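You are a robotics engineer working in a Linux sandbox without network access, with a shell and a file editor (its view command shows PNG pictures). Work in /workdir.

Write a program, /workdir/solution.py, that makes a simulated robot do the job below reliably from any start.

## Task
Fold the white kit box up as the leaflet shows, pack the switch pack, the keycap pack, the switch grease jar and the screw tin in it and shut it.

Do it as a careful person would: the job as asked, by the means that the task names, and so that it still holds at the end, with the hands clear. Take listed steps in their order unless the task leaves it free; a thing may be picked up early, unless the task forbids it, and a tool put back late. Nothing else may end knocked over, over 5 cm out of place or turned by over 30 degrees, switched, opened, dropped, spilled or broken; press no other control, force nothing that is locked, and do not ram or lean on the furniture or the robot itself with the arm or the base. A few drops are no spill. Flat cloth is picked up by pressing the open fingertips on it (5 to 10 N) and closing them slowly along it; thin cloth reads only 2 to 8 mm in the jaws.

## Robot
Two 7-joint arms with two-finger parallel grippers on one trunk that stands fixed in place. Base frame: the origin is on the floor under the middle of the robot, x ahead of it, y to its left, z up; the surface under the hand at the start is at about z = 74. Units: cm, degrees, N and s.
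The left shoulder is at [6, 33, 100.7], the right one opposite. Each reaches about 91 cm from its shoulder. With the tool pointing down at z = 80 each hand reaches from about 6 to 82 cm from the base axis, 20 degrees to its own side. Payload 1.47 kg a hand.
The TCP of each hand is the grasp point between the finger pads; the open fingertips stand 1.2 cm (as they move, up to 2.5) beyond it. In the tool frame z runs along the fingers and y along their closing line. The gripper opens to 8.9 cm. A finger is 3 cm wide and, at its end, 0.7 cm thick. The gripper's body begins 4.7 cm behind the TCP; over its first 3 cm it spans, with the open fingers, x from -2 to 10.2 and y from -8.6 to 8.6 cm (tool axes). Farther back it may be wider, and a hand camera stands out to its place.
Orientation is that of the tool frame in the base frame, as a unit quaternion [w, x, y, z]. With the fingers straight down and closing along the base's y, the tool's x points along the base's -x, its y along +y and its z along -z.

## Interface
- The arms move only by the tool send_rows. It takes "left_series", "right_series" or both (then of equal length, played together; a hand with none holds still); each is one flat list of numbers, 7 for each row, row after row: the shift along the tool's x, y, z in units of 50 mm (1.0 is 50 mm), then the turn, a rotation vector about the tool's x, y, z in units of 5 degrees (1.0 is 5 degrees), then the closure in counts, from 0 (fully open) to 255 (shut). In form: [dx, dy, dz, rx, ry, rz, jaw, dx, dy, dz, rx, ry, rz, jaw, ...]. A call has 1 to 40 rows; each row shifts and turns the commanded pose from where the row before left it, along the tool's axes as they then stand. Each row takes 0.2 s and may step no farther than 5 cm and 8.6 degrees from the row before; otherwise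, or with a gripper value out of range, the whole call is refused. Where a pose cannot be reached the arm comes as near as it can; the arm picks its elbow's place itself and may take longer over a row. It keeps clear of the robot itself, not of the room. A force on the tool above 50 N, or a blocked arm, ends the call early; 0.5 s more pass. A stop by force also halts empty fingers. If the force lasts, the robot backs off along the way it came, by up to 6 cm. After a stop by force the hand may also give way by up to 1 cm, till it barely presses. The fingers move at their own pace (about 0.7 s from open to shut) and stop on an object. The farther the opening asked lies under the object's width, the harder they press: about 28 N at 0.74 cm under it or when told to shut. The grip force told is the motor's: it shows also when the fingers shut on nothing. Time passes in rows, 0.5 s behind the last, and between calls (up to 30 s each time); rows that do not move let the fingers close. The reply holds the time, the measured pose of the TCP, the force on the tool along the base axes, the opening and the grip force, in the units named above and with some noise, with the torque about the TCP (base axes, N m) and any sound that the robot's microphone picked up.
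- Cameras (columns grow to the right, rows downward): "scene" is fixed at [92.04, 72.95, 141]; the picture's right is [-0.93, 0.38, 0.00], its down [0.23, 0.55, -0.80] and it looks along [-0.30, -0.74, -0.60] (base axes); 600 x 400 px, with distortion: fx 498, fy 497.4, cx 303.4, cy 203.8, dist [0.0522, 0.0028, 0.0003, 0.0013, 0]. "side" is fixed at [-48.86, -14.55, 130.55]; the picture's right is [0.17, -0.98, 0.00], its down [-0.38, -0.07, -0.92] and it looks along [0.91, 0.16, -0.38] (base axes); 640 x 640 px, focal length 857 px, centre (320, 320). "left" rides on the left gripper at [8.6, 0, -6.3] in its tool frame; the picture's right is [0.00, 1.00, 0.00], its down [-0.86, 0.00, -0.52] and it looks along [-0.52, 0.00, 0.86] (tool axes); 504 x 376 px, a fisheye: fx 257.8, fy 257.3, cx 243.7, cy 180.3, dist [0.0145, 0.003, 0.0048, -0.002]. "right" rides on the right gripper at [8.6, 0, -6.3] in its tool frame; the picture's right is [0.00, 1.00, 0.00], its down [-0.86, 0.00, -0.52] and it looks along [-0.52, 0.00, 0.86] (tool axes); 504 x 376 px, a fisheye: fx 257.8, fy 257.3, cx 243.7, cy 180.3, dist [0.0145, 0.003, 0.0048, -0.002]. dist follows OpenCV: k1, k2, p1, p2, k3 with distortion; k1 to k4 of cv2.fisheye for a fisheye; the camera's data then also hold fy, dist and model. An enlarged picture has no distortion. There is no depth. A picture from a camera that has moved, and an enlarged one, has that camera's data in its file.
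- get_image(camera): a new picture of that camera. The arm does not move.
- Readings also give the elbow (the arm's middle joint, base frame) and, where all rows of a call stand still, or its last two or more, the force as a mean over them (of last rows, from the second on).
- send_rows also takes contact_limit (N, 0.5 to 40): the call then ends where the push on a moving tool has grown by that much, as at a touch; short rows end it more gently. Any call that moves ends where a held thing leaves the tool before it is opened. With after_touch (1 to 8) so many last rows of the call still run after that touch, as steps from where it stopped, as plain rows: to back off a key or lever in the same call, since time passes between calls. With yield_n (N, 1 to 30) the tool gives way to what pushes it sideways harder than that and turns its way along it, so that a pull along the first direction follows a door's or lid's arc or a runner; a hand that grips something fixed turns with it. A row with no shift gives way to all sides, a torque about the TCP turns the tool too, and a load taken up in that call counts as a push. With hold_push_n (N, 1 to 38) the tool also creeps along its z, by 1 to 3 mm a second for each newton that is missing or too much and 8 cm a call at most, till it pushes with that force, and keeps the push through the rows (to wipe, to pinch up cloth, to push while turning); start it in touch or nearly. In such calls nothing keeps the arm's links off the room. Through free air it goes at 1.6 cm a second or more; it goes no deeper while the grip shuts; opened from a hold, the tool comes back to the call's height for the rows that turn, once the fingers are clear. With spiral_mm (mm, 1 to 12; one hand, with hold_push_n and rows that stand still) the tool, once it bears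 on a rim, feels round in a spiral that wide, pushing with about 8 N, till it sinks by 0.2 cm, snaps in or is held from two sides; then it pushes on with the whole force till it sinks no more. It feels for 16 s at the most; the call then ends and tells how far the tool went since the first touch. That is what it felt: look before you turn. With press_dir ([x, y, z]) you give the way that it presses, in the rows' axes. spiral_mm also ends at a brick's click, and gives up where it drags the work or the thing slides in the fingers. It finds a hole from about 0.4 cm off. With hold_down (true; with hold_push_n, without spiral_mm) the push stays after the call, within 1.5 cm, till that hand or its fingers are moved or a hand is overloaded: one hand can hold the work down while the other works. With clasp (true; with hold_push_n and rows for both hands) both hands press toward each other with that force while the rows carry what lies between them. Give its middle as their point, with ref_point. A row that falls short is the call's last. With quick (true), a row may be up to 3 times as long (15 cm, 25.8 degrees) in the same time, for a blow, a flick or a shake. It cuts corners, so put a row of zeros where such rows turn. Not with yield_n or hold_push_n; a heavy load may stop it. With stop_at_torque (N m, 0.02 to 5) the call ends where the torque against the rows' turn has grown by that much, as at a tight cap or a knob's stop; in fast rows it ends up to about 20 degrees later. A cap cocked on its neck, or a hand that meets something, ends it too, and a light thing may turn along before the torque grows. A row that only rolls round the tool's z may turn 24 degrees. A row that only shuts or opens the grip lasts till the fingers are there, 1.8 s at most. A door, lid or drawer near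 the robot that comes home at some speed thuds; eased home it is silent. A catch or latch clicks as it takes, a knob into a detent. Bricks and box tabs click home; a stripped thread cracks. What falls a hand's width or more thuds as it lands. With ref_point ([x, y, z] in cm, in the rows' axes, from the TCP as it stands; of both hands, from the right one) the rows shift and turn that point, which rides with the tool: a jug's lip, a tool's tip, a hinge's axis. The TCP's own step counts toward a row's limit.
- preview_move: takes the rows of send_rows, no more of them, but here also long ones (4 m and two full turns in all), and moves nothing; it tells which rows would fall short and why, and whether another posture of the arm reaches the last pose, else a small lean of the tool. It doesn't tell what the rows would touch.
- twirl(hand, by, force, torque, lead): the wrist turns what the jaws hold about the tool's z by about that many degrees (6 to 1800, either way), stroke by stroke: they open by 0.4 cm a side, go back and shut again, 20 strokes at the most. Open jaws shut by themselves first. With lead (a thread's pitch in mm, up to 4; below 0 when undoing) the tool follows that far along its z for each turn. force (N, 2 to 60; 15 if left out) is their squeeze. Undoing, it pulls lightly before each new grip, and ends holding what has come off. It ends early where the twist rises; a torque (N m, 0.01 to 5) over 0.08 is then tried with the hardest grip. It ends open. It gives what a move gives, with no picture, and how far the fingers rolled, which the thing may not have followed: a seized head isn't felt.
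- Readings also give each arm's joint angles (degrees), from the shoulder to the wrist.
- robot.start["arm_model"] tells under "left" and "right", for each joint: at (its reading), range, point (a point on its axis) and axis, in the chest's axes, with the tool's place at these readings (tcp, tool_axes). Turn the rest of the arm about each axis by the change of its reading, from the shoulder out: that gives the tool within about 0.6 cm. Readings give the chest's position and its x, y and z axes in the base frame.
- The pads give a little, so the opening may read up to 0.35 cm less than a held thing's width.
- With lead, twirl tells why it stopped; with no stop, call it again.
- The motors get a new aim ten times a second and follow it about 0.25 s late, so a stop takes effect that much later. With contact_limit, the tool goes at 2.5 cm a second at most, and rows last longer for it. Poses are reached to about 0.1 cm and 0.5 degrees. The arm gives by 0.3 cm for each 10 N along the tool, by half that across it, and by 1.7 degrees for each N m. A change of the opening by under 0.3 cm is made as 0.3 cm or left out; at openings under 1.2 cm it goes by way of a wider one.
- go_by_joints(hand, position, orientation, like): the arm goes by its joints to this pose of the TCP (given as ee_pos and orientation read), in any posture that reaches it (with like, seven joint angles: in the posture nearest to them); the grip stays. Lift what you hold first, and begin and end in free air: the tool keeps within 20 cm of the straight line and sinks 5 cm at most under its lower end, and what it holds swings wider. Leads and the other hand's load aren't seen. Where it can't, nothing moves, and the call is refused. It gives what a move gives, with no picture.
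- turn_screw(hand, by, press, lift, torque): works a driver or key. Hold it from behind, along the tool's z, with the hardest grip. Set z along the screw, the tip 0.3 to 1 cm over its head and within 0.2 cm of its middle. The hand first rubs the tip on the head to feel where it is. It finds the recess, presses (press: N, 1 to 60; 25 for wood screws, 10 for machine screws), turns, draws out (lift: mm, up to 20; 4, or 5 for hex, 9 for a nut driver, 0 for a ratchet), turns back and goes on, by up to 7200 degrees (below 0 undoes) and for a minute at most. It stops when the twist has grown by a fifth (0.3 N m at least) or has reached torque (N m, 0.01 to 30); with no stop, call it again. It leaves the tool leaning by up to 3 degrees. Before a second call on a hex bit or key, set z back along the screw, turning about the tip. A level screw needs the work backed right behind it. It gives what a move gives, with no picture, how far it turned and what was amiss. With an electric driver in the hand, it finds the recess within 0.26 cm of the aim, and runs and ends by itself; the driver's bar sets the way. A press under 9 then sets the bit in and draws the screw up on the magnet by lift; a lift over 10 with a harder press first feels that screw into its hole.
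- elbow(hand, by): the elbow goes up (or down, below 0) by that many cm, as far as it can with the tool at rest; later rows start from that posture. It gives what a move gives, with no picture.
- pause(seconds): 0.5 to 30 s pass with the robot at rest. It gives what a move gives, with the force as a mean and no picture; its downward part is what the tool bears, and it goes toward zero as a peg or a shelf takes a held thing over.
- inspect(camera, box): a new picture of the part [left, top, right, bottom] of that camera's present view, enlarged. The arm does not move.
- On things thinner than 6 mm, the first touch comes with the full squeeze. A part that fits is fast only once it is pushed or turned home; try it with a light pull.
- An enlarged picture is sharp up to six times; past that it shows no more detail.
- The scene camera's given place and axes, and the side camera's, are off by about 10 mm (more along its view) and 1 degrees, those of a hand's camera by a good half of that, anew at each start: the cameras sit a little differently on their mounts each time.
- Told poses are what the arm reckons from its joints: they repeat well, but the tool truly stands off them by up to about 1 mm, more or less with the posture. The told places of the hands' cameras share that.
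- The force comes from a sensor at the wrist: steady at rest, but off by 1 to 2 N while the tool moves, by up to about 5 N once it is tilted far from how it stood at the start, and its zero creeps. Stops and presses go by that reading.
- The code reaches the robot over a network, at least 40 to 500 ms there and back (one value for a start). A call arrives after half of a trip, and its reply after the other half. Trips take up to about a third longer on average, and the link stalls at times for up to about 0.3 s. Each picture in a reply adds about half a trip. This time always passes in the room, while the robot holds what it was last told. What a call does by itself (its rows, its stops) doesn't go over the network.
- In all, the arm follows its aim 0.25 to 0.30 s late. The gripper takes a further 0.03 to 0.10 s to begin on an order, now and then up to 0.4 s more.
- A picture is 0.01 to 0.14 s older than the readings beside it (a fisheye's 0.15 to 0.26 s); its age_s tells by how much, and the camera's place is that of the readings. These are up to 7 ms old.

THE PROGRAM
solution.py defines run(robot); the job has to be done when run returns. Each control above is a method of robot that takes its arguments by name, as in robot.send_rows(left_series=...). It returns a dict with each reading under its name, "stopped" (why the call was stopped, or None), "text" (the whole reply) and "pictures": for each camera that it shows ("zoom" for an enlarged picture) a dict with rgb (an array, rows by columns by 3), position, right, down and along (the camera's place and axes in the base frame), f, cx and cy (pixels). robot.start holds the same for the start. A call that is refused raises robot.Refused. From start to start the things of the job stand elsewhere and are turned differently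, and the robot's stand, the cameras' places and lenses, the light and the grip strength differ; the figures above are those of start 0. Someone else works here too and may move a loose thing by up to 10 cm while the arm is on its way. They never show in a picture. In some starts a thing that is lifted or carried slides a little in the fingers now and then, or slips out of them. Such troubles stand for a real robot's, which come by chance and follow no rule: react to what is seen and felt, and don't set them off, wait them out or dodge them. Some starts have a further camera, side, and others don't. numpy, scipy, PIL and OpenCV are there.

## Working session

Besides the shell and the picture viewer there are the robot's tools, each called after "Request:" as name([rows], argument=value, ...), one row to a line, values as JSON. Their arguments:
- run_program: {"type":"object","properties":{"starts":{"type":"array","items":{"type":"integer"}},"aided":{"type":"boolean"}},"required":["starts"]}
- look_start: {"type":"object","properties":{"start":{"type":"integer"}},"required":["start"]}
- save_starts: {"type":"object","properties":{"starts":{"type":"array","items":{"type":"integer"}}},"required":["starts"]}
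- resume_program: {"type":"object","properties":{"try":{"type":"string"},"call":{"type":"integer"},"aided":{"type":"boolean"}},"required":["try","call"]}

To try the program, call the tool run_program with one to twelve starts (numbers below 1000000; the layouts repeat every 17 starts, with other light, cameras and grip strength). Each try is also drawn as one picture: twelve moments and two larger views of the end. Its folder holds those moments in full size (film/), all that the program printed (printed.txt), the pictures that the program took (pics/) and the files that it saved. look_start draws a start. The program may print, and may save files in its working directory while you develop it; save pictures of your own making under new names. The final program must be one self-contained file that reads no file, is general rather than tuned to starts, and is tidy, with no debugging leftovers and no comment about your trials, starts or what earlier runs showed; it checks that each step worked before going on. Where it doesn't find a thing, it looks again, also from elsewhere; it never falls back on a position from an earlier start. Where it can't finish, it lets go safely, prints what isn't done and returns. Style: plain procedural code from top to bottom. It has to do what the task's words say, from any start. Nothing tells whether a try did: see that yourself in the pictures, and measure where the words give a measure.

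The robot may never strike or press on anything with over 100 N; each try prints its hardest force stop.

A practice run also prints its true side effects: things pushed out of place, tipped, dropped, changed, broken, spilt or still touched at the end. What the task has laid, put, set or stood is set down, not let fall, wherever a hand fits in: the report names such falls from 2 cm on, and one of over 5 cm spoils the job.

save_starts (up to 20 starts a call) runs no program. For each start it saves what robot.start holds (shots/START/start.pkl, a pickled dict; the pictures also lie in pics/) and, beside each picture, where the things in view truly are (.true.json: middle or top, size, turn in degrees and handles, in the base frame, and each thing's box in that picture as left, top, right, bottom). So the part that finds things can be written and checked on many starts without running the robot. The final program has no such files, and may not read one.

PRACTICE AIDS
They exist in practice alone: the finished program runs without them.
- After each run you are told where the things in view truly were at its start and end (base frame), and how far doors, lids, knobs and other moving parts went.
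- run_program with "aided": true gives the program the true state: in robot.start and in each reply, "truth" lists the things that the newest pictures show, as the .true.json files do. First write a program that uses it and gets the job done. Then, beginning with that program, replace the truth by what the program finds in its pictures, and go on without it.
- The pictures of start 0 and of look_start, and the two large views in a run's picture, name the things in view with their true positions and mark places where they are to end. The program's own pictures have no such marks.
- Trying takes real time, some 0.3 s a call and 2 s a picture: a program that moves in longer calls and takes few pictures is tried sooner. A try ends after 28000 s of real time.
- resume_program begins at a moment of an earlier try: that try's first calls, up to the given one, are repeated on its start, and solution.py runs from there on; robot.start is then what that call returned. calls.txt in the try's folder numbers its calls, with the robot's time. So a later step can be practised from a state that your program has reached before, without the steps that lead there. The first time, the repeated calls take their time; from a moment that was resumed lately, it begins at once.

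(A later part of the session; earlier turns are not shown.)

```bash
cd /workdir; ls; ls src dev; cat src/1_motion.py; cat /tmp/d.py
```

```text
dev
pics
runs
shots
solution.py
src
start0
dev:
cams.json
fitc.py
geom.py
k.py
lay.py
lib.py
m.png
mk.sh
mont.py
o2.py
o3.py
o4.py
ortho.py
scenes0.png
scenes1.png
summ.py
tab.py
tables.json

src:
1_motion.py
"""Fold the white kit box, pack the four things in it and shut it.

Places are given in the box's frame, in cm: the origin lies on the table under the middle of the
base, U points to the box's right, V back toward the lid and UP up.
"""
from types import SimpleNamespace

import cv2
import numpy as np
from scipy.optimize import least_squares
from scipy.spatial.transform import Rotation

U, V, UP = np.eye(3)
TABLE_Z = 74.0
OPEN = 8.89                 # widest opening of the jaws
TIP = 2.43                  # the shut fingertips stand this far beyond the TCP
FINGER = 1.5                # half the width of a finger

S = SimpleNamespace()       # the robot, its last reply and all that is known of the scene


class Stuck(Exception):
    """A step could not be done."""


# ---------------------------------------------------------------------------------- geometry

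def sin(degrees):
    return np.sin(np.radians(degrees))


def cos(degrees):
    return np.cos(np.radians(degrees))


def unit(vector):
    return np.asarray(vector, float) / np.linalg.norm(vector)


def turn(axis, degrees):
    return Rotation.from_rotvec(np.radians(degrees) * unit(axis)).as_matrix()


def span(first, last, step):
    """Values from first to last, both included, at most step apart."""
    return np.linspace(first, last, int(np.ceil(abs(last - first) / step)) + 1)


def placed(points, where):
    """Points of a thing that stands on the table at where = (x, y, yaw), in the base frame."""
    return np.asarray(points, float) @ turn(UP, where[2]).T + (where[0], where[1], TABLE_Z)


def local(points, where):
    """The inverse of placed."""
    return (np.asarray(points, float) - (where[0], where[1], TABLE_Z)) @ turn(UP, where[2])


def leaning(toward, degrees):
    """The way the fingers point when the hand leans over toward a side."""
    return -unit(toward) * sin(degrees) - UP * cos(degrees)


def pose(point, along, camera, at=(0, 0, TIP), where=None):
    """The TCP's pose that puts the tool's point at on a point of the box, or of a thing at where."""
    where = S.box if where is None else where
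    z = unit(along)
    x = unit(camera - z * (z @ camera))
    axes = turn(UP, where[2]) @ np.column_stack([x, np.cross(z, x), z])
    return placed(point, where) - axes @ at, axes


def tip_length(width):
    """How far the fingertips stand beyond the TCP at an opening."""
    return np.sqrt(5.5 ** 2 - (3.55 - (OPEN - width) / 2) ** 2) - 3.0


# ---------------------------------------------------------------------------------- the arms

def measured(hand):
    w, x, y, z = S.reply[hand + "_orientation"]
    return np.array(S.reply[hand + "_ee_pos"], float), Rotation.from_quat([x, y, z, w]).as_matrix()


def tip(hand, at=(0, 0, TIP)):
    position, axes = measured(hand)
    return local(position + axes @ at, S.box)


def force(hand):
    return np.array(S.reply[hand + "_ft_force"]) @ turn(UP, S.box[2])


def opening(hand):
    return S.reply[hand + "_grip_width"]


def shoulder(hand):
    return S.chest + S.arms[hand]["point"][0]


def forward(hand, joints):
    """The TCP's position and axes at these joint angles, and the Jacobian there."""
    arm = S.arms[hand]
    axes, shift, points, spins = np.eye(3), S.chest, [], []
    for point, axis, at, angle in zip(arm["point"], arm["axis"], arm["at"], joints):
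        points.append(axes @ point + shift)
        spins.append(axes @ axis)
        axes = axes @ turn(axis, angle - at)
        shift = points[-1] - axes @ point
    position = axes @ arm["tcp"] + shift
    jacobian = np.hstack([np.cross(spins, position - np.array(points)), spins]).T
    return position, axes @ np.transpose(arm["tool_axes"]), jacobian


def give(hand):
    """The matrix of how far the tool gives under a force, in cm per N along the base axes."""
    jacobian = forward(hand, S.reply[hand + "_joint angles"])[2][:3]
    return jacobian @ jacobian.T / 80000 + 0.0175 * np.eye(3)


def loaded(hand, goal, load):
    """The pose to command so that the tool stays at goal while load pushes on it."""
    return (goal[0] - S.give[hand] @ turn(UP, S.box[2]) @ load, *goal[1:])


def reaches(hand, goal):
    """Whether the wrist can get to where this pose needs it, with the arm still a little bent."""
    along = goal[1][:, 2]
    arm = goal[0] - 24.7 * along - shoulder(hand)
    return np.hypot(np.linalg.norm(np.cross(arm, along)) - 7.6, arm @ along) < 63


def move(hand, poses, step=4.0, degrees=8.0, holding=False, **options):
    """Goes through poses (position, axes[, opening]); returns why it was stopped, or ''."""
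    position, axes = S.aim[hand]
    width, rows = S.width[hand], []
    for goal in poses:
        width = goal[2] if len(goal) > 2 else width
        spin = Rotation.from_matrix(axes.T @ goal[1]).as_rotvec()
        count = max(np.linalg.norm(goal[0] - position) / step, np.degrees(np.linalg.norm(spin)) / degrees)
        for part in np.linspace(0, 1, max(1, int(np.ceil(count - 1e-6))) + 1)[1:]:
            rows.append((position + (goal[0] - position) * part,
                         axes @ Rotation.from_rotvec(spin * part).as_matrix(), width))
        position, axes = goal[:2]
    for first in range(0, len(rows), 40):
        series, track = [], [S.aim[hand][0]]
        for position, axes, width in rows[first:first + 40]:
            before, frame = S.aim[hand]
            spin = Rotation.from_matrix(frame.T @ axes).as_rotvec(degrees=True)
            closure = np.clip(round(255 * (1 - width / OPEN)), 0, 255)
            series += [*((position - before) @ frame / 5), *(spin / 5), closure]
            S.aim[hand], S.width[hand] = (position, axes), width
            track.append(position)
        S.reply = S.robot.send_rows(**{hand + "_series": [float(n) for n in series]}, **options)
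        why = S.reply["stopped"] or ("out of reach" if "out of reach" in S.reply["text"] else "")
        if why:
            S.aim[hand] = measured(hand)
            if "left the tool" in why and not holding:
                done = first + int(why.split("row ")[1].split()[0]) - 1
                return move(hand, rows[done:], step, degrees, **options)
            return why
    return ""


def shift(hand, by, **options):
    position, axes = S.aim[hand]
    return move(hand, [(position + turn(UP, S.box[2]) @ by, axes)], **options)


def jaws(hand, width):
    if width != S.width[hand]:
        move(hand, [(*S.aim[hand], width)])


def route(hand, start, goal):
    """Poses from start to goal, rolling the way round that keeps the last joint in its range."""
    swing = Rotation.align_vectors([goal[1][:, 2]], [start[1][:, 2]])[0]
    roll = Rotation.from_matrix((swing.as_matrix() @ start[1]).T @ goal[1]).as_rotvec(degrees=True)[2]
    ways = []
    for angle in (roll, roll - np.copysign(360, roll)):
        count = max(abs(angle) / 7.5, np.linalg.norm(goal[0] - start[0]) / 4, swing.magnitude() / 0.1)
        poses = [(start[0] + (goal[0] - start[0]) * part,
                  Rotation.from_rotvec(swing.as_rotvec() * part).as_matrix() @ start[1] @ turn(UP, angle * part))
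                 for part in np.linspace(0, 1, int(count * 1.15) + 2)[1:]]
        joints = np.array(S.reply[hand + "_joint angles"], float)
        for position, axes in poses + poses[-1:]:
            now, frame, jacobian = forward(hand, joints)
            jacobian[3:] *= 20
            error = np.r_[position - now, 20 * Rotation.from_matrix(axes @ frame.T).as_rotvec()]
            joints += np.degrees(jacobian.T @ np.linalg.solve(jacobian @ jacobian.T + 4 * np.eye(6), error))
        ways.append((abs(joints[6]), poses))
        if abs(joints[6]) < 160:
            break
    return min(ways, key=lambda way: way[0])[1]


def travel(hand, goal, height=12, **options):
    """Rises to a height over the table, goes across and comes down on a pose in free air."""
    start, above = [(np.r_[position[:2], max(position[2], TABLE_Z + height)], axes)
                    for position, axes in (S.aim[hand], goal[:2])]
    down = [(np.r_[goal[0][:2], z], goal[1]) for z in span(above[0][2], goal[0][2], 2.5)]
    why = move(hand, [start, start] + route(hand, start, above) + down + [goal[:2]], 4.9, 8.5, **options)
    if why and "left the tool" not in why:
        raise Stuck(f"the {hand} hand could not get to its place ({why})")
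    if not why:
        S.aim[hand] = measured(hand)
        if np.linalg.norm(S.aim[hand][0] - goal[0]) > 0.05:
            move(hand, [goal[:2]])
        S.give[hand] = give(hand)
    return why


def touch(hand, depth, limit=2.5, **options):
    """Lowers the hand till it touches something, by depth at the most; tells whether it did."""
    return bool(shift(hand, -UP * depth, step=0.4, contact_limit=limit, **options))


def bear_down(hand, newtons):
    """Presses straight down and keeps pressing while the other hand works."""
    way = -unit(give(hand) @ UP)
    move(hand, [S.aim[hand]] * 5, hold_push_n=float(newtons * -way[2]), hold_down=True,
         press_dir=[float(n) for n in way @ S.aim[hand][1]])
    S.give[hand] = give(hand)
    S.aim[hand] = loaded(hand, measured(hand), UP * (force(hand) @ UP))


def lift_off(hand, height=2):
    """Takes the load off the tool the way it was put on, then raises it."""
    position, axes = measured(hand)
    move(hand, [(position, axes), (position + UP * height, axes)], step=1)
    S.aim[hand] = measured(hand)


def wake(robot):
    S.robot, S.reply = robot, robot.start
    S.arms, S.chest = robot.start["arm_model"], np.array(robot.start["chest position"], float)
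    S.aim = {hand: measured(hand) for hand in ("left", "right")}
    S.give = {hand: give(hand) for hand in S.aim}
    S.width = {hand: OPEN for hand in S.aim}
    S.mount = {hand: np.zeros(6) for hand in S.aim}
    S.box = np.zeros(3)

def run(robot):
    wake(robot); T={t['name']:t for t in robot.start['truth']}
    b=T['white kit box']; S.box=np.array([*b['centre'][:2],b['yaw']])
    import json; out=open('log.txt','w')
    def pic(h,tag):
        move(h,[S.aim[h]]); r=robot.get_image(camera=h); print(tag,h,r['time_s'],r[h+'_joint angles'],file=out)
        json.dump(r['truth'],open(f'truth_{tag}.json','w'))
    jaws('right',0); jaws('left',0)
    for k,(p,c) in enumerate((((-1,4,19),-U),((0,9,19),V),((7,6,17),U))):
        travel('right',pose(p,-UP,c),20); pic('right',f'r{k}')
    travel('right',pose((22,8,18),-UP,U),20)
    for k,(p,c,l) in enumerate((((0,2,17),V,25),((-7,2,17),-U,15),((0,-2,17),-V,0))):
        g=pose(p,leaning(-V,l),c)
        if reaches('left',g): travel('left',g,20); pic('left',f'l{k}')
    jaws('left',OPEN)
    for n in ('switch pack','keycap pack','switch grease jar','screw tin'):
        if n not in T: continue
        d=np.array(T[n]['centre'])-shoulder('left'); w=(*T[n]['centre'][:2],np.degrees(np.arctan2(d[1],d[0])))
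        for l in (20,25,30,35,40,45,50):
            a=leaning(-U,l); g=pose(UP*1-a*9,a,U,where=w)
            if reaches('left',g): travel('left',g,14); pic('left',n.replace(' ','_')); break
```

```bash
cd /workdir; cat dev/lib.py; cat dev/mk.sh
```

```text
import numpy as np, json, cv2, time
from PIL import Image
from scipy.spatial.transform import Rotation as Rot
np.set_printoptions(precision=2,suppress=True,linewidth=200)
_log=open('log.txt','w')
import builtins
def print(*a): builtins.print(*a,file=_log); _log.flush()
class S: pass
G=S()
MODEL={'left': {'at': [50.99, -15.2, -24.07, 120.41, -6.44, 73.65, -150.36], 'range': [[-175.0, 175.0], [-116.0, 118.0], [-175.0, 175.0], [-3.0, 181.0], [-175.0, 175.0], [-95.0, 178.0], [-175.0, 175.0]], 'point': [[6.0, 33.0, 0.0], [6.0, 33.0, 0.0], [1.17, 38.97, 28.28], [5.74, 36.72, 29.53], [36.66, 20.23, 27.26], [36.66, 20.23, 27.26], [43.27, 16.49, 17.56]], 'axis': [[0.0, 0.0, -1.0], [0.7771, 0.6294, 0.0], [0.165, -0.2037, -0.965], [0.4619, 0.8805, -0.1069], [-0.8351, 0.4723, 0.282], [0.4925, 0.8703, 0.0007], [0.0001, -0.0009, 1.0]], 'slides': [False, False, False, False, False, False, False], 'tcp': [43.27, 16.51, 2.58], 'tool_axes': [[-1.0, -0.0024, 0.0001], [-0.0024, 1.0, 0.0009], [-0.0001, 0.0009, -1.0]]}, 'right': {'at': [66.04, -22.32, -38.94, 127.28, -14.62, 71.03, -145.87], 'range': [[-175.0, 175.0], [-116.0, 118.0], [-175.0, 175.0], [-3.0, 181.0], [-175.0, 175.0], [-95.0, 178.0], [-175.0, 175.0]], 'point': [[6.0, -33.0, 0.0], [6.0, -33.0, 0.0], [1.48, -43.17, 27.1], [6.03, -41.06, 28.66], [35.96, -23.14, 24.6], [35.96, -23.14, 24.6], [42.25, -18.88, 14.9]], 'axis': [[0.0, 0.0, 1.0], [-0.9138, 0.4061, 0.0], [-0.1542, -0.3471, 0.9251], [-0.4747, 0.8472, 0.2387], [0.7829, 0.5303, -0.3253], [-0.5609, 0.8279, 0.0], [-0.0002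, -0.0002, -1.0]], 'slides': [False, False, False, False, False, False, False], 'tcp': [42.25, -18.89, -0.08], 'tool_axes': [[-1.0, 0.0003, 0.0002], [0.0003, 1.0, -0.0002], [-0.0002, -0.0002, -1.0]]}}
def unit(v):
    v=np.array(v,float); return v/np.linalg.norm(v)
def meas(h):
    q=G.r[h+'_orientation']; return np.array(G.r[h+'_ee_pos'],float), Rot.from_quat([q[1],q[2],q[3],q[0]]).as_matrix()
def init(robot,jaw=None):
    G.robot=robot; G.r=robot.start; G.cmd={h:meas(h) for h in ('left','right')}; G.n=0
    G.jaw={h:(0 if G.r[h+'_grip_width']>8.7 else 255) for h in ('left','right')}
    if jaw: G.jaw.update(jaw)
    G.T={}; tr(G.r); G.model=robot.start.get('arm_model') or MODEL
def tr(r):
    for t in r.get('truth',[]) or []: G.T[t['name'].replace('white kit box ','')]=t
def setbox(c=None,yaw=None):
    b=G.T.get('white kit box')
    G.c=np.array([*(c if c is not None else b['centre'])[:2],74.0]); a=np.radians(yaw if yaw is not None else b['yaw'])
    G.B=np.array([[np.cos(a),-np.sin(a),0],[np.sin(a),np.cos(a),0],[0,0,1]])
def angles(r=None,short=False):
    r=r or G.r
    return ' '.join(f"{''.join(w[0] for w in t['name'][14:].split())}={t['now']:.0f}" for t in r.get('truth',[]) if 'now' in t and (not short or abs(t['now'])>.5))
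def ori(z,x):
    z=unit(z); x=np.array(x,float); x=unit(x-z*(x@z)); return np.stack([x,np.cross(z,x),z],1)
def bp(p,z,x,off=(0,0,2.43)):
    "box-frame pose: tool point off at p, fingers along z, camera toward x"
    R=G.B@ori(z,x); return G.c+G.B@np.array(p,float)-R@np.array(off,float),R
def tip(h,off=(0,0,2.43)):
    p,R=meas(h); return G.B.T@(p+R@np.array(off,float)-G.c)
def force(h): return G.B.T@np.array(G.r[h+'_ft_force'])
def rows_for(h,poses,step,dstep):
    p,R=G.cmd[h]; out=[]; jaw=G.jaw[h]
    for w in poses:
        p2,R2=w[0],w[1]; j=w[2] if len(w)>2 else jaw
        rv=Rot.from_matrix(R.T@R2).as_rotvec()
        n=max(1,int(np.ceil(np.linalg.norm(p2-p)/step-1e-6)),int(np.ceil(np.degrees(np.linalg.norm(rv))/dstep-1e-6)))
        for k in range(1,n+1): out.append((p+(p2-p)*k/n,R@Rot.from_rotvec(rv*k/n).as_matrix(),j))
        p,R,jaw=p2,R2,j
    return out
def go(left=None,right=None,step=4.0,dstep=8.0,carry=False,**kw):
    P={h:rows_for(h,v if isinstance(v,list) else [v],step,dstep) for h,v in (('left',left),('right',right)) if v is not None}
    n=max(len(v) for v in P.values())
    for v in P.values(): v+= [v[-1]]*(n-len(v))
    a=0
    while a<n:
        args={}; P0={}
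        for h,v in P.items():
            p,R=G.cmd[h]; s=[]; P0[h]=[(p,R,0)]+v[a:a+40]
            for p2,R2,j in v[a:a+40]:
                s+=[*(R.T@(p2-p)/5),*(np.degrees(Rot.from_matrix(R.T@R2).as_rotvec())/5),j]; p,R=p2,R2; G.jaw[h]=j
            G.cmd[h]=(p,R); args[h+'_series']=[float(x) for x in s]
        G.r=G.robot.send_rows(**args,**kw); tr(G.r); why=G.r['stopped'] or ''
        extra=[l for l in G.r['text'].split('\n') if not l.startswith(('time_s','left_','right_','chest','left joints','right joints','stops so far'))]
        extra=[e for e in extra if 'as much as was asked' not in e and 'hardest press of' not in e]
        if extra: print('   >>',[e[:130] for e in extra])
        if why or 'hold_push_n' in kw or 'yield_n' in kw or 'out of reach' in G.r['text']:
            for h in P:
                G.cmd[h]=meas(h)
                if 'on the row' in why:
                    m=G.cmd[h][0]; best=None
                    for (p1,R1,_),(p2,R2,_) in zip(P0[h],P0[h][1:]):
                        d=p2-p1; t=np.clip((m-p1)@d/(d@d+1e-9),0,1); e=np.linalg.norm(p1+t*d-m)
                        if best is None or e<best[0]: best=(e,p1+t*d,R1@Rot.from_rotvec(t*Rot.from_matrix(R1.T@R2).as_rotvec()).as_matrix())
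                    G.cmd[h]=best[1:]
        if 'left the tool' in why and not carry:
            a+=int(why.split('row ')[1].split()[0])-1
            h=list(P)[0]; rest=rows_for(h,[P[h][a]],step,dstep); P[h][a:a+1]=rest; n=len(P[h]); continue
        if why: break
        a+=40
    return G.r
def jaw(h,j,n=1):
    return go(**{h:[(*G.cmd[h],j)]*n})
def joints(h,pose,like=None):
    q=Rot.from_matrix(pose[1]).as_quat(); kw={} if like is None else dict(like=list(like))
    G.r=G.robot.go_by_joints(hand=h,position=[float(x) for x in pose[0]],orientation=[float(x) for x in (q[3],q[0],q[1],q[2])],**kw); G.cmd[h]=pose
def snap(cam,name=None,at=None,size=None):
    if at is None: r=G.robot.get_image(camera=cam); p=r['pictures'][cam]
    else:
        c=G.cams[cam]; d=G.c+G.B@np.array(at,float)-np.array(c['position']); z=d@np.array(c['along'])
        x=c['cx']+c['f']*(d@np.array(c['right']))/z; y=c['cy']+c['f']*(d@np.array(c['down']))/z; s=c['f']*size/2/z
        H,W=c['shape']; r=G.robot.inspect(camera=cam,box=[int(max(0,x-s)),int(max(0,y-s*H/W)),int(min(W,x+s)),int(min(H,y+s*H/W))]); p=r['pictures']['zoom']
    tr(r); G.n+=1
    im=p['rgb'].copy(); cv2.putText(im,f'{G.n} {name or ""}',(5,18),0,.6,(255,0,0),2)
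    Image.fromarray(im).save(f's{G.n:02d}.png'); print('snap',G.n,name,angles(r)); return p
def st(h,tag=''):
    p,R=meas(h); print(tag,h,'tip',tip(h),'F',force(h),'w',G.r[h+'_grip_width'],angles(None,True))
CAMS={0: {'scene': {'position': [92.04, 72.95, 141.0], 'right': [-0.9259, 0.3778, 0.0], 'down': [0.2262, 0.5545, -0.8009], 'along': [-0.3025, -0.7415, -0.5988], 'f': 498.0, 'cx': 303.4, 'cy': 203.8, 'shape': [400, 600]}, 'side': {'position': [-48.86, -14.55, 130.55], 'right': [0.1734, -0.9849, 0.0], 'down': [-0.3773, -0.0664, -0.9237], 'along': [0.9097, 0.1602, -0.3831], 'f': 856.7, 'cx': 320.0, 'cy': 320.0, 'shape': [640, 640]}}, 1: {'scene': {'position': [73.55, 65.93, 157.61], 'right': [-0.9989, 0.0474, 0.0], 'down': [0.0338, 0.7122, -0.7011], 'along': [-0.0332, -0.7003, -0.713], 'f': 539.4, 'cx': 303.4, 'cy': 203.8, 'shape': [400, 600]}, 'side': {'position': [-19.93, -7.65, 106.82], 'right': [0.0342, -0.9994, 0.0], 'down': [-0.2458, -0.0084, -0.9693], 'along': [0.9687, 0.0332, -0.246], 'f': 704.9, 'cx': 320.0, 'cy': 320.0, 'shape': [640, 640]}}, 7: {'scene': {'position': [80.98, 75.87, 140.42], 'right': [-0.9669, 0.2553, 0.0], 'down': [0.1445, 0.5472, -0.8244], 'along': [-0.2105, -0.7971, -0.566], 'f': 539.4, 'cx': 303.4, 'cy': 203.8, 'shape': [400, 600]}, 'side': {'position': [108.36, 153.15, 141.48], 'right': [-0.9521, 0.3059, 0.0], 'down': [0.0957, 0.2979, -0.9498], 'along': [-0.2906, -0.9043, -0.3129], 'f': 879.2, 'cx': 320.0, 'cy': 320.0, 'shape': [640, 640]}}, 10: {'scene': {'position': [86.95, 111.95, 150.37], 'right': [-0.9858, 0.1679, 0.0], 'down': [0.0816, 0.4794, -0.8738], 'along': [-0.1467, -0.8614, -0.4863], 'f': 539.4, 'cx': 303.4, 'cy': 203.8, 'shape': [400, 600]}, 'side': {'position': [-13.68, 13.27, 126.57], 'right': [-0.0563, -0.9984, 0.0], 'down':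 [-0.4863, 0.0274, -0.8734], 'along': [0.872, -0.0492, -0.487], 'f': 641.2, 'cx': 320.0, 'cy': 320.0, 'shape': [640, 640]}}, 13: {'scene': {'position': [11.05, -39.19, 160.68], 'right': [0.7989, -0.6015, 0.0], 'down': [-0.505, -0.6707, -0.5433], 'along': [0.3268, 0.434, -0.8395], 'f': 485.3, 'cx': 303.4, 'cy': 203.8, 'shape': [400, 600]}, 'side': {'position': [11.7, 75.97, 125.17], 'right': [-0.8834, -0.4685, 0.0], 'down': [-0.2089, 0.394, -0.8951], 'along': [0.4194, -0.7907, -0.446], 'f': 758.8, 'cx': 320.0, 'cy': 320.0, 'shape': [640, 640]}}}
G.cams=CAMS[7]
def rotm(a,t):
    K=np.array([[0,-a[2],a[1]],[a[2],0,-a[0]],[-a[1],a[0],0]]); return np.eye(3)+np.sin(t)*K+(1-np.cos(t))*K@K
def fk(h,q):
    m=G.model[h]; R=np.eye(3); t=np.zeros(3); P=[];A=[]
    for i in range(7):
        a=unit(m['axis'][i]); p=np.array(m['point'][i]); P.append(R@p+t); A.append(R@a)
        Ri=rotm(a,np.radians(q[i]-m['at'][i])); t=t+R@(p-Ri@p); R=R@Ri
    o=np.array([0,0,100.7])
    return R@np.array(m['tcp'])+t+o, R@np.array(m['tool_axes']).T, np.array(P)+o, np.array(A)
def ik(h,pose,q,n=60):
    q=np.array(q,float)
    for k in range(n):
        p,R,P,A=fk(h,q); e=np.r_[pose[0]-p,20*Rot.from_matrix(pose[1]@R.T).as_rotvec()]
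        if np.linalg.norm(e)<.02: break
        J=np.vstack([np.cross(A,p-P).T,20*A.T]); dq=np.degrees(J.T@np.linalg.solve(J@J.T+4*np.eye(6),e))
        q+=dq*min(1,12/np.abs(dq).max())
    return q,np.linalg.norm(e)
def path(h,pose):
    "poses to pose, rolling the way that keeps the last joint in range"
    p,R=G.cmd[h]; q=np.array(G.r[h+'_joint angles'],float)
    sw=Rot.align_vectors([pose[1][:,2]],[R[:,2]])[0].as_rotvec(); R1=Rot.from_rotvec(sw).as_matrix()@R
    roll=Rot.from_matrix(R1.T@pose[1]).as_rotvec()[2]
    best=None
    for r in (roll,roll-np.sign(roll)*2*np.pi):
        n=int(max(2,abs(r)/.13,np.linalg.norm(pose[0]-p)/4,np.linalg.norm(sw)/.1)*1.15)+1
        W=[(p+(pose[0]-p)*k/n,Rot.from_rotvec(sw*k/n).as_matrix()@R@rotm((0,0,1),r*k/n)) for k in range(1,n+1)]
        qq=q
        for w in W[::3]+[W[-1]]: qq,e=ik(h,w,qq,8)
        if best is None or abs(qq[6])<best[0]: best=(abs(qq[6]),W)
        if abs(qq[6])<160: break
    return best[1]
def travel(left=None,right=None):
    r=go(**{h:path(h,v) for h,v in (('left',left),('right',right)) if v is not None},step=4.9,dstep=8.5)
    return r
def sync(h):
    go(**{h:[G.cmd[h]]*2}); want=G.cmd[h]; G.cmd[h]=meas(h); go(**{h:[want]*2})
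def press(h,d=.3,**kw):
    p,R=G.cmd[h]; go(**{h:(p-[0,0,6],R)},step=.4,contact_limit=2.5); go(**{h:(G.cmd[h][0]-[0,0,d],R)})
def shift(h,d,**kw):
    return go(**{h:(G.cmd[h][0]+G.B@np.array(d,float),G.cmd[h][1])},**kw)
def tipz(w): return 1.2+np.sqrt(5.5**2-(3.5465-(8.89-w)/2)**2)-4.2039
def sd(a): return np.sin(np.radians(a))
def cd(a): return np.cos(np.radians(a))
def bx():
    b=G.T['white kit box']; return G.B.T@(np.array(b['centre'])-G.c), b['yaw']
def give(h):
    p,R,P,A=fk(h,G.r[h+'_joint angles']); J=np.cross(A,p-P).T
    return J@J.T/80000+.0175*np.eye(3)
def hold(h,n):
    d=-unit(give(h)@UP); R=G.cmd[h][1]
    go(**{h:[G.cmd[h]]*5},hold_push_n=float(n*-d[2]),hold_down=True,press_dir=[float(x) for x in R.T@d])
UP=np.array([0,0,1.])
def counts(w): return int(np.clip(round((8.89-w)/8.89*255),0,255))
def truebox():
    "box frame from the truth"
    G.r=G.robot.get_image(camera='side'); tr(G.r); r=G.r
    T={t['name'].replace('white kit box ',''):t for t in r['truth']}
    ax=[np.array(t['pivot'][:2]) for n,t in T.items() if n in('right side','left side')]
    b=T['white kit box']; yaw=b['yaw']
    if len(ax)==2:
        d=np.array(T['right side']['pivot'])-np.array(T['left side']['pivot']); yaw=np.degrees(np.arctan2(d[1],d[0]))
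    setbox(b['centre'],yaw); G.r=G.robot.pause(seconds=.5); print('box',b['centre'],round(yaw,1),angles(r,True))
def lean(d,deg):
    d=unit([*d,0][:3]); return -d*sd(deg)-UP*cd(deg)
def rebase(h):
    G.cmd[h]=meas(h)
def up(h,d=2):
    rebase(h); shift(h,(0,0,d),step=1); rebase(h)
def settle(h):
    want=G.cmd[h]; rebase(h); e=np.linalg.norm(want[0]-G.cmd[h][0])
    if e>.3: print('   settle',h,round(e,2))
    if e>.03: go(**{h:[want]})
def hover(h,pose,z=12):
    p,R=G.cmd[h]; zt=74+z
    if p[2]<zt: go(**{h:(np.array([p[0],p[1],zt]),R)})
    travel(**{h:(np.array([*pose[0][:2],max(zt,pose[0][2])]),pose[1])}); go(**{h:[pose,pose]},step=3); settle(h)
def holdat(h,at,d,deg,cam,w=0,n=25):
    if G.jaw[h]!=counts(w): jaw(h,counts(w))
    hover(h,bp((*at,2.2),lean(d,deg),cam,(0,0,tipz(w)))); press(h,.1); hold(h,n); st(h,'hold')
def prise(h,H,e,L,cam,push=14,top=62,w=5,tl=5):
    H=np.array([*H,0.]); e=np.array([*e,0.]); z=lean(e,tl); off=(0,w/2*np.sign(ori(z,cam)[:,1]@e),tipz(w))
    def P(r,k): return bp(H+e*r+UP*k,z,cam,off)
    def s(tag): print('  ',tag,'pad',tip(h,off),'F',force(h),angles(None,True))
    if G.jaw[h]!=counts(w): jaw(h,counts(w))
    hover(h,P(L+.8,1)); go(**{h:P(L+.8,-.25)},step=.3,contact_limit=2); h0=tip(h,off)[2]+.02
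    go(**{h:[P(L+.8,h0),P(L-push/16,h0),P(L-push/16,h0)]},step=.3); s('in')
    Le=(tip(h,off)-H)@e
    k=L-push/16-Le
    for a0,a1 in ((0,20),(20,top)):
        go(**{h:[P((Le+k)*cd(b),h0+(Le+k/3)*sd(b)+min(.1,b/60)) for b in np.arange(a0+3,a1+1,3)]},step=.4); s(a1)
    go(**{h:P(L+1.2,L*sd(top)+.8)},step=1.5); s('off')
def overfold(h,H,e,r,cam,a0,a1,tl=25,back=70):
    H=np.array([*H,0.]); e=np.array([*e,0.]); z=lean(e,tl); off=(0,0,2.43-.55)
    def Q(a,r=r): return bp(H+UP*.15+r*(e*cd(a)+UP*sd(a))+(.75-.15)*(e*sd(a)-UP*cd(a)),z,cam,off)
    p0=bp(H+e*(r+3.2)+UP*.95,z,cam,off)
    go(**{h:[(*bp(H+e*(r+3.2)+UP*5,z,cam,off),255),p0]},step=1.5)
    go(**{h:[Q(a,r+max(0,50-a)/25) for a in np.arange(a0,a1,5)]+[Q(a1)]*2},step=.6); st(h,'over')
    go(**{h:[Q(a) for a in np.arange(a1,back,-8)]+[bp(H+e*(r+.5)+UP*7,z,cam,off)]},step=1.5); st(h,'back')
def ear(h,s,f,a1=135,r=4.0,tl=8,zt=.8):
    z=lean((s,0),tl); cam=(s,0,0); H=np.array([s*10.15,f*5.83,0])
    def Q(a,extra=0):
        d=np.array([-s*sd(a),f*cd(a),0]); n=np.array([s*cd(a),f*sd(a),0])
        c=np.array([s*1.2*np.clip((90-a)/25,-1,1),f*1.0,0])
        return bp(H+r*d+n*(.15+extra)+c+UP*zt,z,cam)
    hover(h,Q(0,2.2),10)
    for a0,a2 in ((0,45),(45,90),(90,a1)):
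        go(**{h:[Q(a) for a in np.arange(a0,a2,7)]+[Q(a2)]*2},step=.8); st(h,f'ear{a2}')
    go(**{h:[Q(a) for a in np.arange(a1,60,-10)]},step=1.5); shift(h,(0,0,8),step=2); st(h,'off')
def mark(name):
    G.robot.pause(seconds=.5); print('MARK',name,G.r['time_s'],dict(c=G.c[:2].round(2).tolist(),yaw=round(float(np.degrees(np.arctan2(G.B[1,0],G.B[0,0]))),2),jaw=G.jaw))
def crease(h,H,e,L,cam,top,push=9,Fn=3.3,roll=(0,0,0),back=75,first=52):
    H=np.array([*H,0.]); e=np.array([*e,0.]); z=unit(-UP-np.array(roll)); R=ori(z,cam)
    off=(-1.5*np.sign(R[:,0]@e),0,2.43)
    def P(r,k,F=np.zeros(3)):
        p,R=bp(H+e*r+UP*k,z,cam,off); return p-C@G.B@F,R
    def s(tag): print('  ',tag,'pad',tip(h,off),'F',force(h),angles(None,True))
    D=lambda a:e*cd(a)+UP*sd(a); N=lambda a:e*sd(a)-UP*cd(a)
    if G.jaw[h]!=255: jaw(h,255)
    C=np.zeros((3,3)); hover(h,P(L+.45,.9)); C=give(h)
    go(**{h:P(L+.45,-.7)},step=.25,contact_limit=3); h0=tip(h,off)[2]; rebase(h)
    go(**{h:[P(L+.45,h0-.03,3*UP)]*2}); h0=tip(h,off)[2]; s('press')
    go(**{h:[P(L-.05,h0,3*e+3*UP)]+[P(L-.1,h0,push*e+3*UP)]*2},step=.2); s('in')
    H=H+e*((tip(h,off)-H)@e-L+.1)
    go(**{h:[P((L-.1)*cd(a)+.1*sd(a),h0+(L-.1)*sd(a)+.1*(1-cd(a)),push*D(a)+Fn*min(1,a/15)*N(a)) for a in np.arange(0,first+1,4)]},step=.5); s(first)
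    if force(h)@D(first)<3: print('FAILED'); go(**{h:P(L+1,L+2)}); return False
    go(**{h:[P(L*cd(first)+1,L*sd(first)-.3),P(L+.6,L*sd(22)),P(L+.6,.4)]},step=1); s('down')
    drop=L*sd(22)-.4; r=L*sd(62)-drop
    def over(a):
        q=min(L-.9,r+(a-90)/40); return P(q*cd(a)+.15*sd(a),.15+q*sd(a)-.15*cd(a),N(a)*Fn*L/q)
    go(**{h:[P(L*cd(a)+.15*sd(a),L*sd(a)-drop,e*Fn*1.6) for a in range(22,63,5)]+[over(a) for a in np.arange(90,top,5)]+[over(top)]*2},step=.6); s(top)
    go(**{h:[over(a) for a in np.arange(top,90,-10)]+[P(L*cd(back)+1,r),P(L*cd(back)+1,L+2)]},step=1.5); s('off')
    return True
def carrybox(goal,yaw,ang=72):
    h='right'; z=lean((1,0),90-ang); cam=(0,-1,0)
    P=lambda r: bp((10.15+r*cd(ang),0,.15+r*sd(ang)),z,cam)
    jaw(h,counts(4)); hover(h,P(7),8); go(right=P(2.4),step=1.5); jaw(h,255); st(h,'grip')
    setbox(goal,yaw); go(right=[P(2.4)]*2,step=.8,dstep=2,carry=True); st(h,'moved')
    jaw(h,counts(4)); go(right=P(10),step=2)
def goalpose(corner,yaw,lat=16.5,dep=10):
    U=np.array([cd(yaw),sd(yaw)]); V=np.array([-U[1],U[0]]); return np.array(corner)-lat*U+dep*V,yaw
def park(h,s):
    up(h); go(**{h:bp((14*s,0,18),lean((s,0),10),(s,0,0))})
def qs(): print('q',G.r['left_joint angles'],G.r['right_joint angles'])
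def frontwall(u=-2.0,A1=80,w0=4.6,snaps=(150,180,181,215,270),stop=0):
    h='left'; e=np.array([0,-1.,0]); cam=(-1,0,0); O=np.array([u,-6.16,.15]); C=give(h)
    sy=np.sign(ori(-UP,cam)[:,1]@-e)
    def P(p,lam,y,zb=0,w=0,F=np.zeros(3)):
        q,R=bp(p,lean(e,lam),cam,(0,sy*(w/2+y),tipz(w)-zb)); return q-C@G.B@F,R,counts(w)
    D=lambda a:e*cd(a)+UP*sd(a); N=lambda a:e*sd(a)-UP*cd(a)
    def s(tag):
        print('  ',tag,'tip',tip(h),'F',force(h),'w',G.r[h+'_grip_width'],angles(None,True))
        if tag in snaps: snap('scene',str(tag),(0,-3,4),26)
    def chain(A,a,r):
        c=np.interp(a-A,[0,20,65,180],[0,10,13,90]); return O+4.78*D(A)+.69*D(a-c)+r*D(a)+.15*N(a)
    hover(h,P(O+e*11.2+UP*-.3,40,.65,.8)[:2],8); C=give(h)
    go(left=[P(O+10.05*D(a)+.15*N(a),40,.65,.8,F=2*D(a)+2.5*N(a)*min(1,a/10)) for a in range(0,51,5)],step=1); s(50)
    lam=lambda a: np.interp(a,[60,100,140,170,200],[40,16,-8,-8,0])
    def Q(a):
        F=np.interp(a,[60,100,130],[2.5,1.5,0])*N(a)+UP*np.interp(a,[60,100,120,180],[1,5,8,6.5])
        return P(chain(min(A1,a-19),a,np.interp(a,[60,80],[3.8,3.6])),lam(a),np.interp(a,[100,180],[.6,.3]),np.interp(a,[100,180],[.2,0]),F=F)
    for a0,a1 in ((65,100),(105,125),(130,150),(155,180)):
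        go(left=[Q(a) for a in range(a0,a1+1,5)],step=1); s(a1)
    if stop==180: return
    go(left=[P(chain(A1,180,3.6-.3*w/w0),lam(180),.3,0,w,F=UP*6.5) for w in np.linspace(.9,w0,9)]+[P(chain(A1,180,3.3),lam(180),.3,0,w0,F=UP*6.5)]*2,step=1); s(181)
    def T(a):
        A=np.interp(a,[195,225],[A1,90]); p=chain(A,a,3.6); out=(O+4.78*D(A))[1]-.15-np.interp(a,[190,205],[.4,0])
        w=p[1]-out-np.interp(a,[180,200],[.3,0]); w=min(w,w0)
        return P(p,lam(a),np.interp(a,[180,200],[.3,0]),0,w,F=UP*np.interp(a,[180,230,260],[6.5,4,0]))
    for a0,a1 in ((185,200),(205,215),(220,240),(245,260)):
        go(left=[T(a) for a in range(a0,a1+1,5)],step=1); s(a1)
    p=P(np.array([u,-5.82,1.4]),0,0,0,0); go(left=[p]*4); s(270)
    jaw(h,counts(3)); s('open'); shift(h,(0,0,9),step=1.5); s('off')
def allang():
    G.robot.pause(seconds=.5); T={}
    for c in ('side','scene','left'):
        r=G.robot.get_image(camera=c)
        for t in r['truth']:
            if 'now' in t: T[''.join(w[0] for w in t['name'][14:].split())]=t['now']
    print('    all',T)
def walltop(u=-5,n=30):
    h='left'; hover(h,bp((u,-5.8,6.5),lean((0,-1),22),(0,-1,0),(-1.2,0,2.43)),14); press(h,.1); hold(h,n); st(h,'hold'); qs()
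def lidlift(u=3,top=62):
    h='right'; cam=(-1,0,0); V=np.array([0,1.,0])
    def P(f):
        r=16.1-.15*min(1,f/15); t=f*.85
        z=lean((0,-1),t); return bp(np.array([u,6.15+r*cd(f),.15+r*sd(f)])-z*2.4,z,cam)
    jaw(h,counts(3)); hover(h,bp((u,22.4,6.5),-UP,cam),10); go(right=P(0),step=1.5); jaw(h,255); st(h,'pinch')
    for a0,a1 in ((0,20),(20,40),(40,top)):
        go(right=[P(f) for f in np.arange(a0,a1+1,4)],step=1.2,carry=True); st(h,a1); print('    L',force('left'))
    snap('scene','lift',(0,8,6),40); qs()
    go(right=[P(f) for f in np.arange(top,23,-4)],step=1.5,carry=True); st(h,'down'); jaw(h,counts(3))
    p,R=G.cmd[h]; go(right=(p-R[:,2]*5,R)); st(h,'free')
def lidpush(pts,u=3):
    h='right'; cam=(0,1,0); off=(-1.5,0,2.43)
    def P(v,z,l): return bp((u,v,z),lean((0,1),l),cam,off)
    def s(tag): print('  ',tag,'pad',tip(h,off),'F',force(h),'L',force('left'),angles(None,True))
    for v,z,l in pts:
        go(right=[P(v,z,l)]*2,step=1,dstep=4); s((v,z))
        if G.r['stopped']: break
def ear2(h,s,f,a0=60,a1=170,r=4.0,tl=0,zt=1.2):
    z=lean((s,0),tl); cam=(s,0,0); H=np.array([s*10.15,f*5.83,0])
    def Q(a,extra=0):
        d=np.array([-s*sd(a),f*cd(a),0]); n=np.array([s*cd(a),f*sd(a),0])
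        c=np.array([s*np.clip((90-a)/25,-1,1)*(1.2 if a<90 else 1.4),f*1.0,0])
        return bp(H+r*d+n*(.15+extra)+c+UP*zt,z,cam)
    hover(h,Q(a0,1),10)
    for b0,b1 in ((a0,135),(135,160),(160,a1)):
        go(**{h:[Q(a) for a in np.arange(b0,b1,7)]+[Q(b1)]*2},step=.8); st(h,f'ear{b1}')
    go(**{h:[Q(a) for a in np.arange(a1,65,-10)]},step=1.5); shift(h,(0,0,8),step=2); st(h,'off')
def flatten(h,H,e,L,cam,M,top=178):
    H=np.array([*H,0.]); e=np.array([*e,0.]); z=-UP; R=ori(z,cam); off=(-1.5*np.sign(R[:,0]@e),0,2.43)
    N=lambda a:e*sd(a)-UP*cd(a)
    def P(r,k,F=np.zeros(3)):
        p,R=bp(H+e*r+UP*k,z,cam,off); return p-C@G.B@F,R
    C=np.zeros((3,3)); hover(h,P(1.6,2.6),8); C=give(h); q=L-.9
    def over(a): return P(q*cd(a)+.15*sd(a),.15+q*sd(a)-.15*cd(a),N(a)*M/q*np.interp(a,[85,180],[0,1]))
    for a0,a1 in ((90,160),(160,170),(170,top)):
        go(**{h:[over(a) for a in np.arange(a0,a1,5)]+[over(a1)]*2},step=.6); print('  ',a1,'pad',tip(h,off),'F',force(h),angles(None,True))
    go(**{h:[over(a) for a in np.arange(top,85,-10)]+[P(1.5,q),P(1.5,L+2)]},step=1.5); st(h,'off')
def winglift(top=92,cam=(0,1,0),t0=30,v=17.3):
    h='right'; U=np.array([1.,0,0]); O=np.array([0,6.15,.15])
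    def P(b,back=0):
        Rb=rotm(U,np.radians(b)); z=Rb@lean((0,1),t0); p=O+Rb@(np.array([9.65,v,1.5])-O)
        return bp(p-z*back,z,Rb@np.array(cam,float))
    jaw(h,counts(3)); hover(h,P(0,5),10); go(right=P(0),step=1.5); jaw(h,255); st(h,'pinch'); qs()
    for a0,a1 in ((0,20),(20,45),(45,70),(70,top)):
        go(right=[P(f) for f in np.arange(a0,a1,4)]+[P(a1)]*2,step=1.2,carry=True); st(h,a1); print('    L',force('left'))
    snap('scene','lift',(0,6,8),44); qs()
    go(right=[P(f) for f in np.arange(top,46,-4)]+[P(46)]*2,step=1.5,carry=True); st(h,'down'); jaw(h,counts(3))
    go(right=P(46,6)); st(h,'free')
def winglift(top=92,cam=(0,1,0),t0=30,v=17.3,w=98):
    h='right'; U=np.array([1.,0,0]); O=np.array([0,6.15,.15]); Rw=rotm((0,1,0),np.radians(90-w))
    def P(b,back=0):
        Rb=rotm(U,np.radians(b)); z=Rb@Rw@lean((0,1),t0); p=O+Rb@(np.array([9.71,v,.15])+Rw@UP*1.35-O)
        return bp(p-z*back,z,Rb@Rw@np.array(cam,float))
    jaw(h,counts(3)); hover(h,P(0,5),10); go(right=P(0),step=1.5); jaw(h,255); st(h,'pinch'); qs()
    for a0,a1 in ((0,70),(70,80),(80,top)):
        go(right=[P(f) for f in np.arange(a0,a1,4)]+[P(a1)]*2,step=1.2,carry=True); st(h,a1); print('    L',force('left'))
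    snap('scene','lift',(0,6,8),44); qs()
    go(right=[P(f) for f in np.arange(top,46,-4)]+[P(46)]*2,step=1.5,carry=True); st(h,'down'); jaw(h,counts(3))
    go(right=P(46,6)); st(h,'free')
def lidpose(b,l,u=3,r=8.8):
    a=b+l; t=np.interp(a,[30,90,170],[12,20,0]); z=lean((0,1),t)
    H=np.array([u,6.15+4.83*cd(b),.15+4.83*sd(b)]); D=np.array([0,cd(a),sd(a)]); N=np.array([0,sd(a),-cd(a)])
    if a<90-t: p=H+11.29*D+.15*N+z*(11.29-r)
    else: p=H+r*D+.15*N
    return bp(p,z,(0,1,0),(-1.5,0,2.43))
def lidto(pts):
    h='right'; go(right=[lidpose(*p) for p in pts]+[lidpose(*pts[-1])],step=1,dstep=4)
    print('  ',pts[-1],'pad',tip(h,(-1.5,0,2.43)),'F',force(h),'L',force('left'),angles(None,True))

def winglift(top=95,cam=(0,1,0),t0=28,v=17.3,w=98):
    h='right'; U=np.array([1.,0,0]); O=np.array([0,10.98,.15]); Rw=rotm((0,1,0),np.radians(90-w))
    def P(b,back=0):
        l=np.interp(b,[46,top],[0,-20]); Rb=rotm(U,np.radians(b+l)); z=Rb@Rw@lean((0,1),t0)
        p=np.array([0,6.15+4.75*cd(b),.15+4.75*sd(b)])+Rb@(np.array([9.71,v,.15])+Rw@UP*1.35-O)
        return bp(p-z*back,z,Rb@Rw@np.array(cam,float))
    jaw(h,counts(3)); hover(h,P(0,5),10); go(right=P(0),step=1.5); jaw(h,255); st(h,'pinch'); qs()
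    for a0,a1 in ((0,70),(70,85),(85,top)):
        go(right=[P(f) for f in np.arange(a0,a1,4)]+[P(a1)]*2,step=1.2,carry=True); st(h,a1); print('    L',force('left'))
    snap('scene','lift',(0,6,8),44); qs()
    go(right=[P(f) for f in np.arange(top,46,-4)]+[P(46)]*2,step=1.5,carry=True); st(h,'down'); jaw(h,counts(3))
    go(right=P(46,6)); st(h,'free')
#!/bin/bash
cat /workdir/dev/lib.py - > /workdir/solution.py
```

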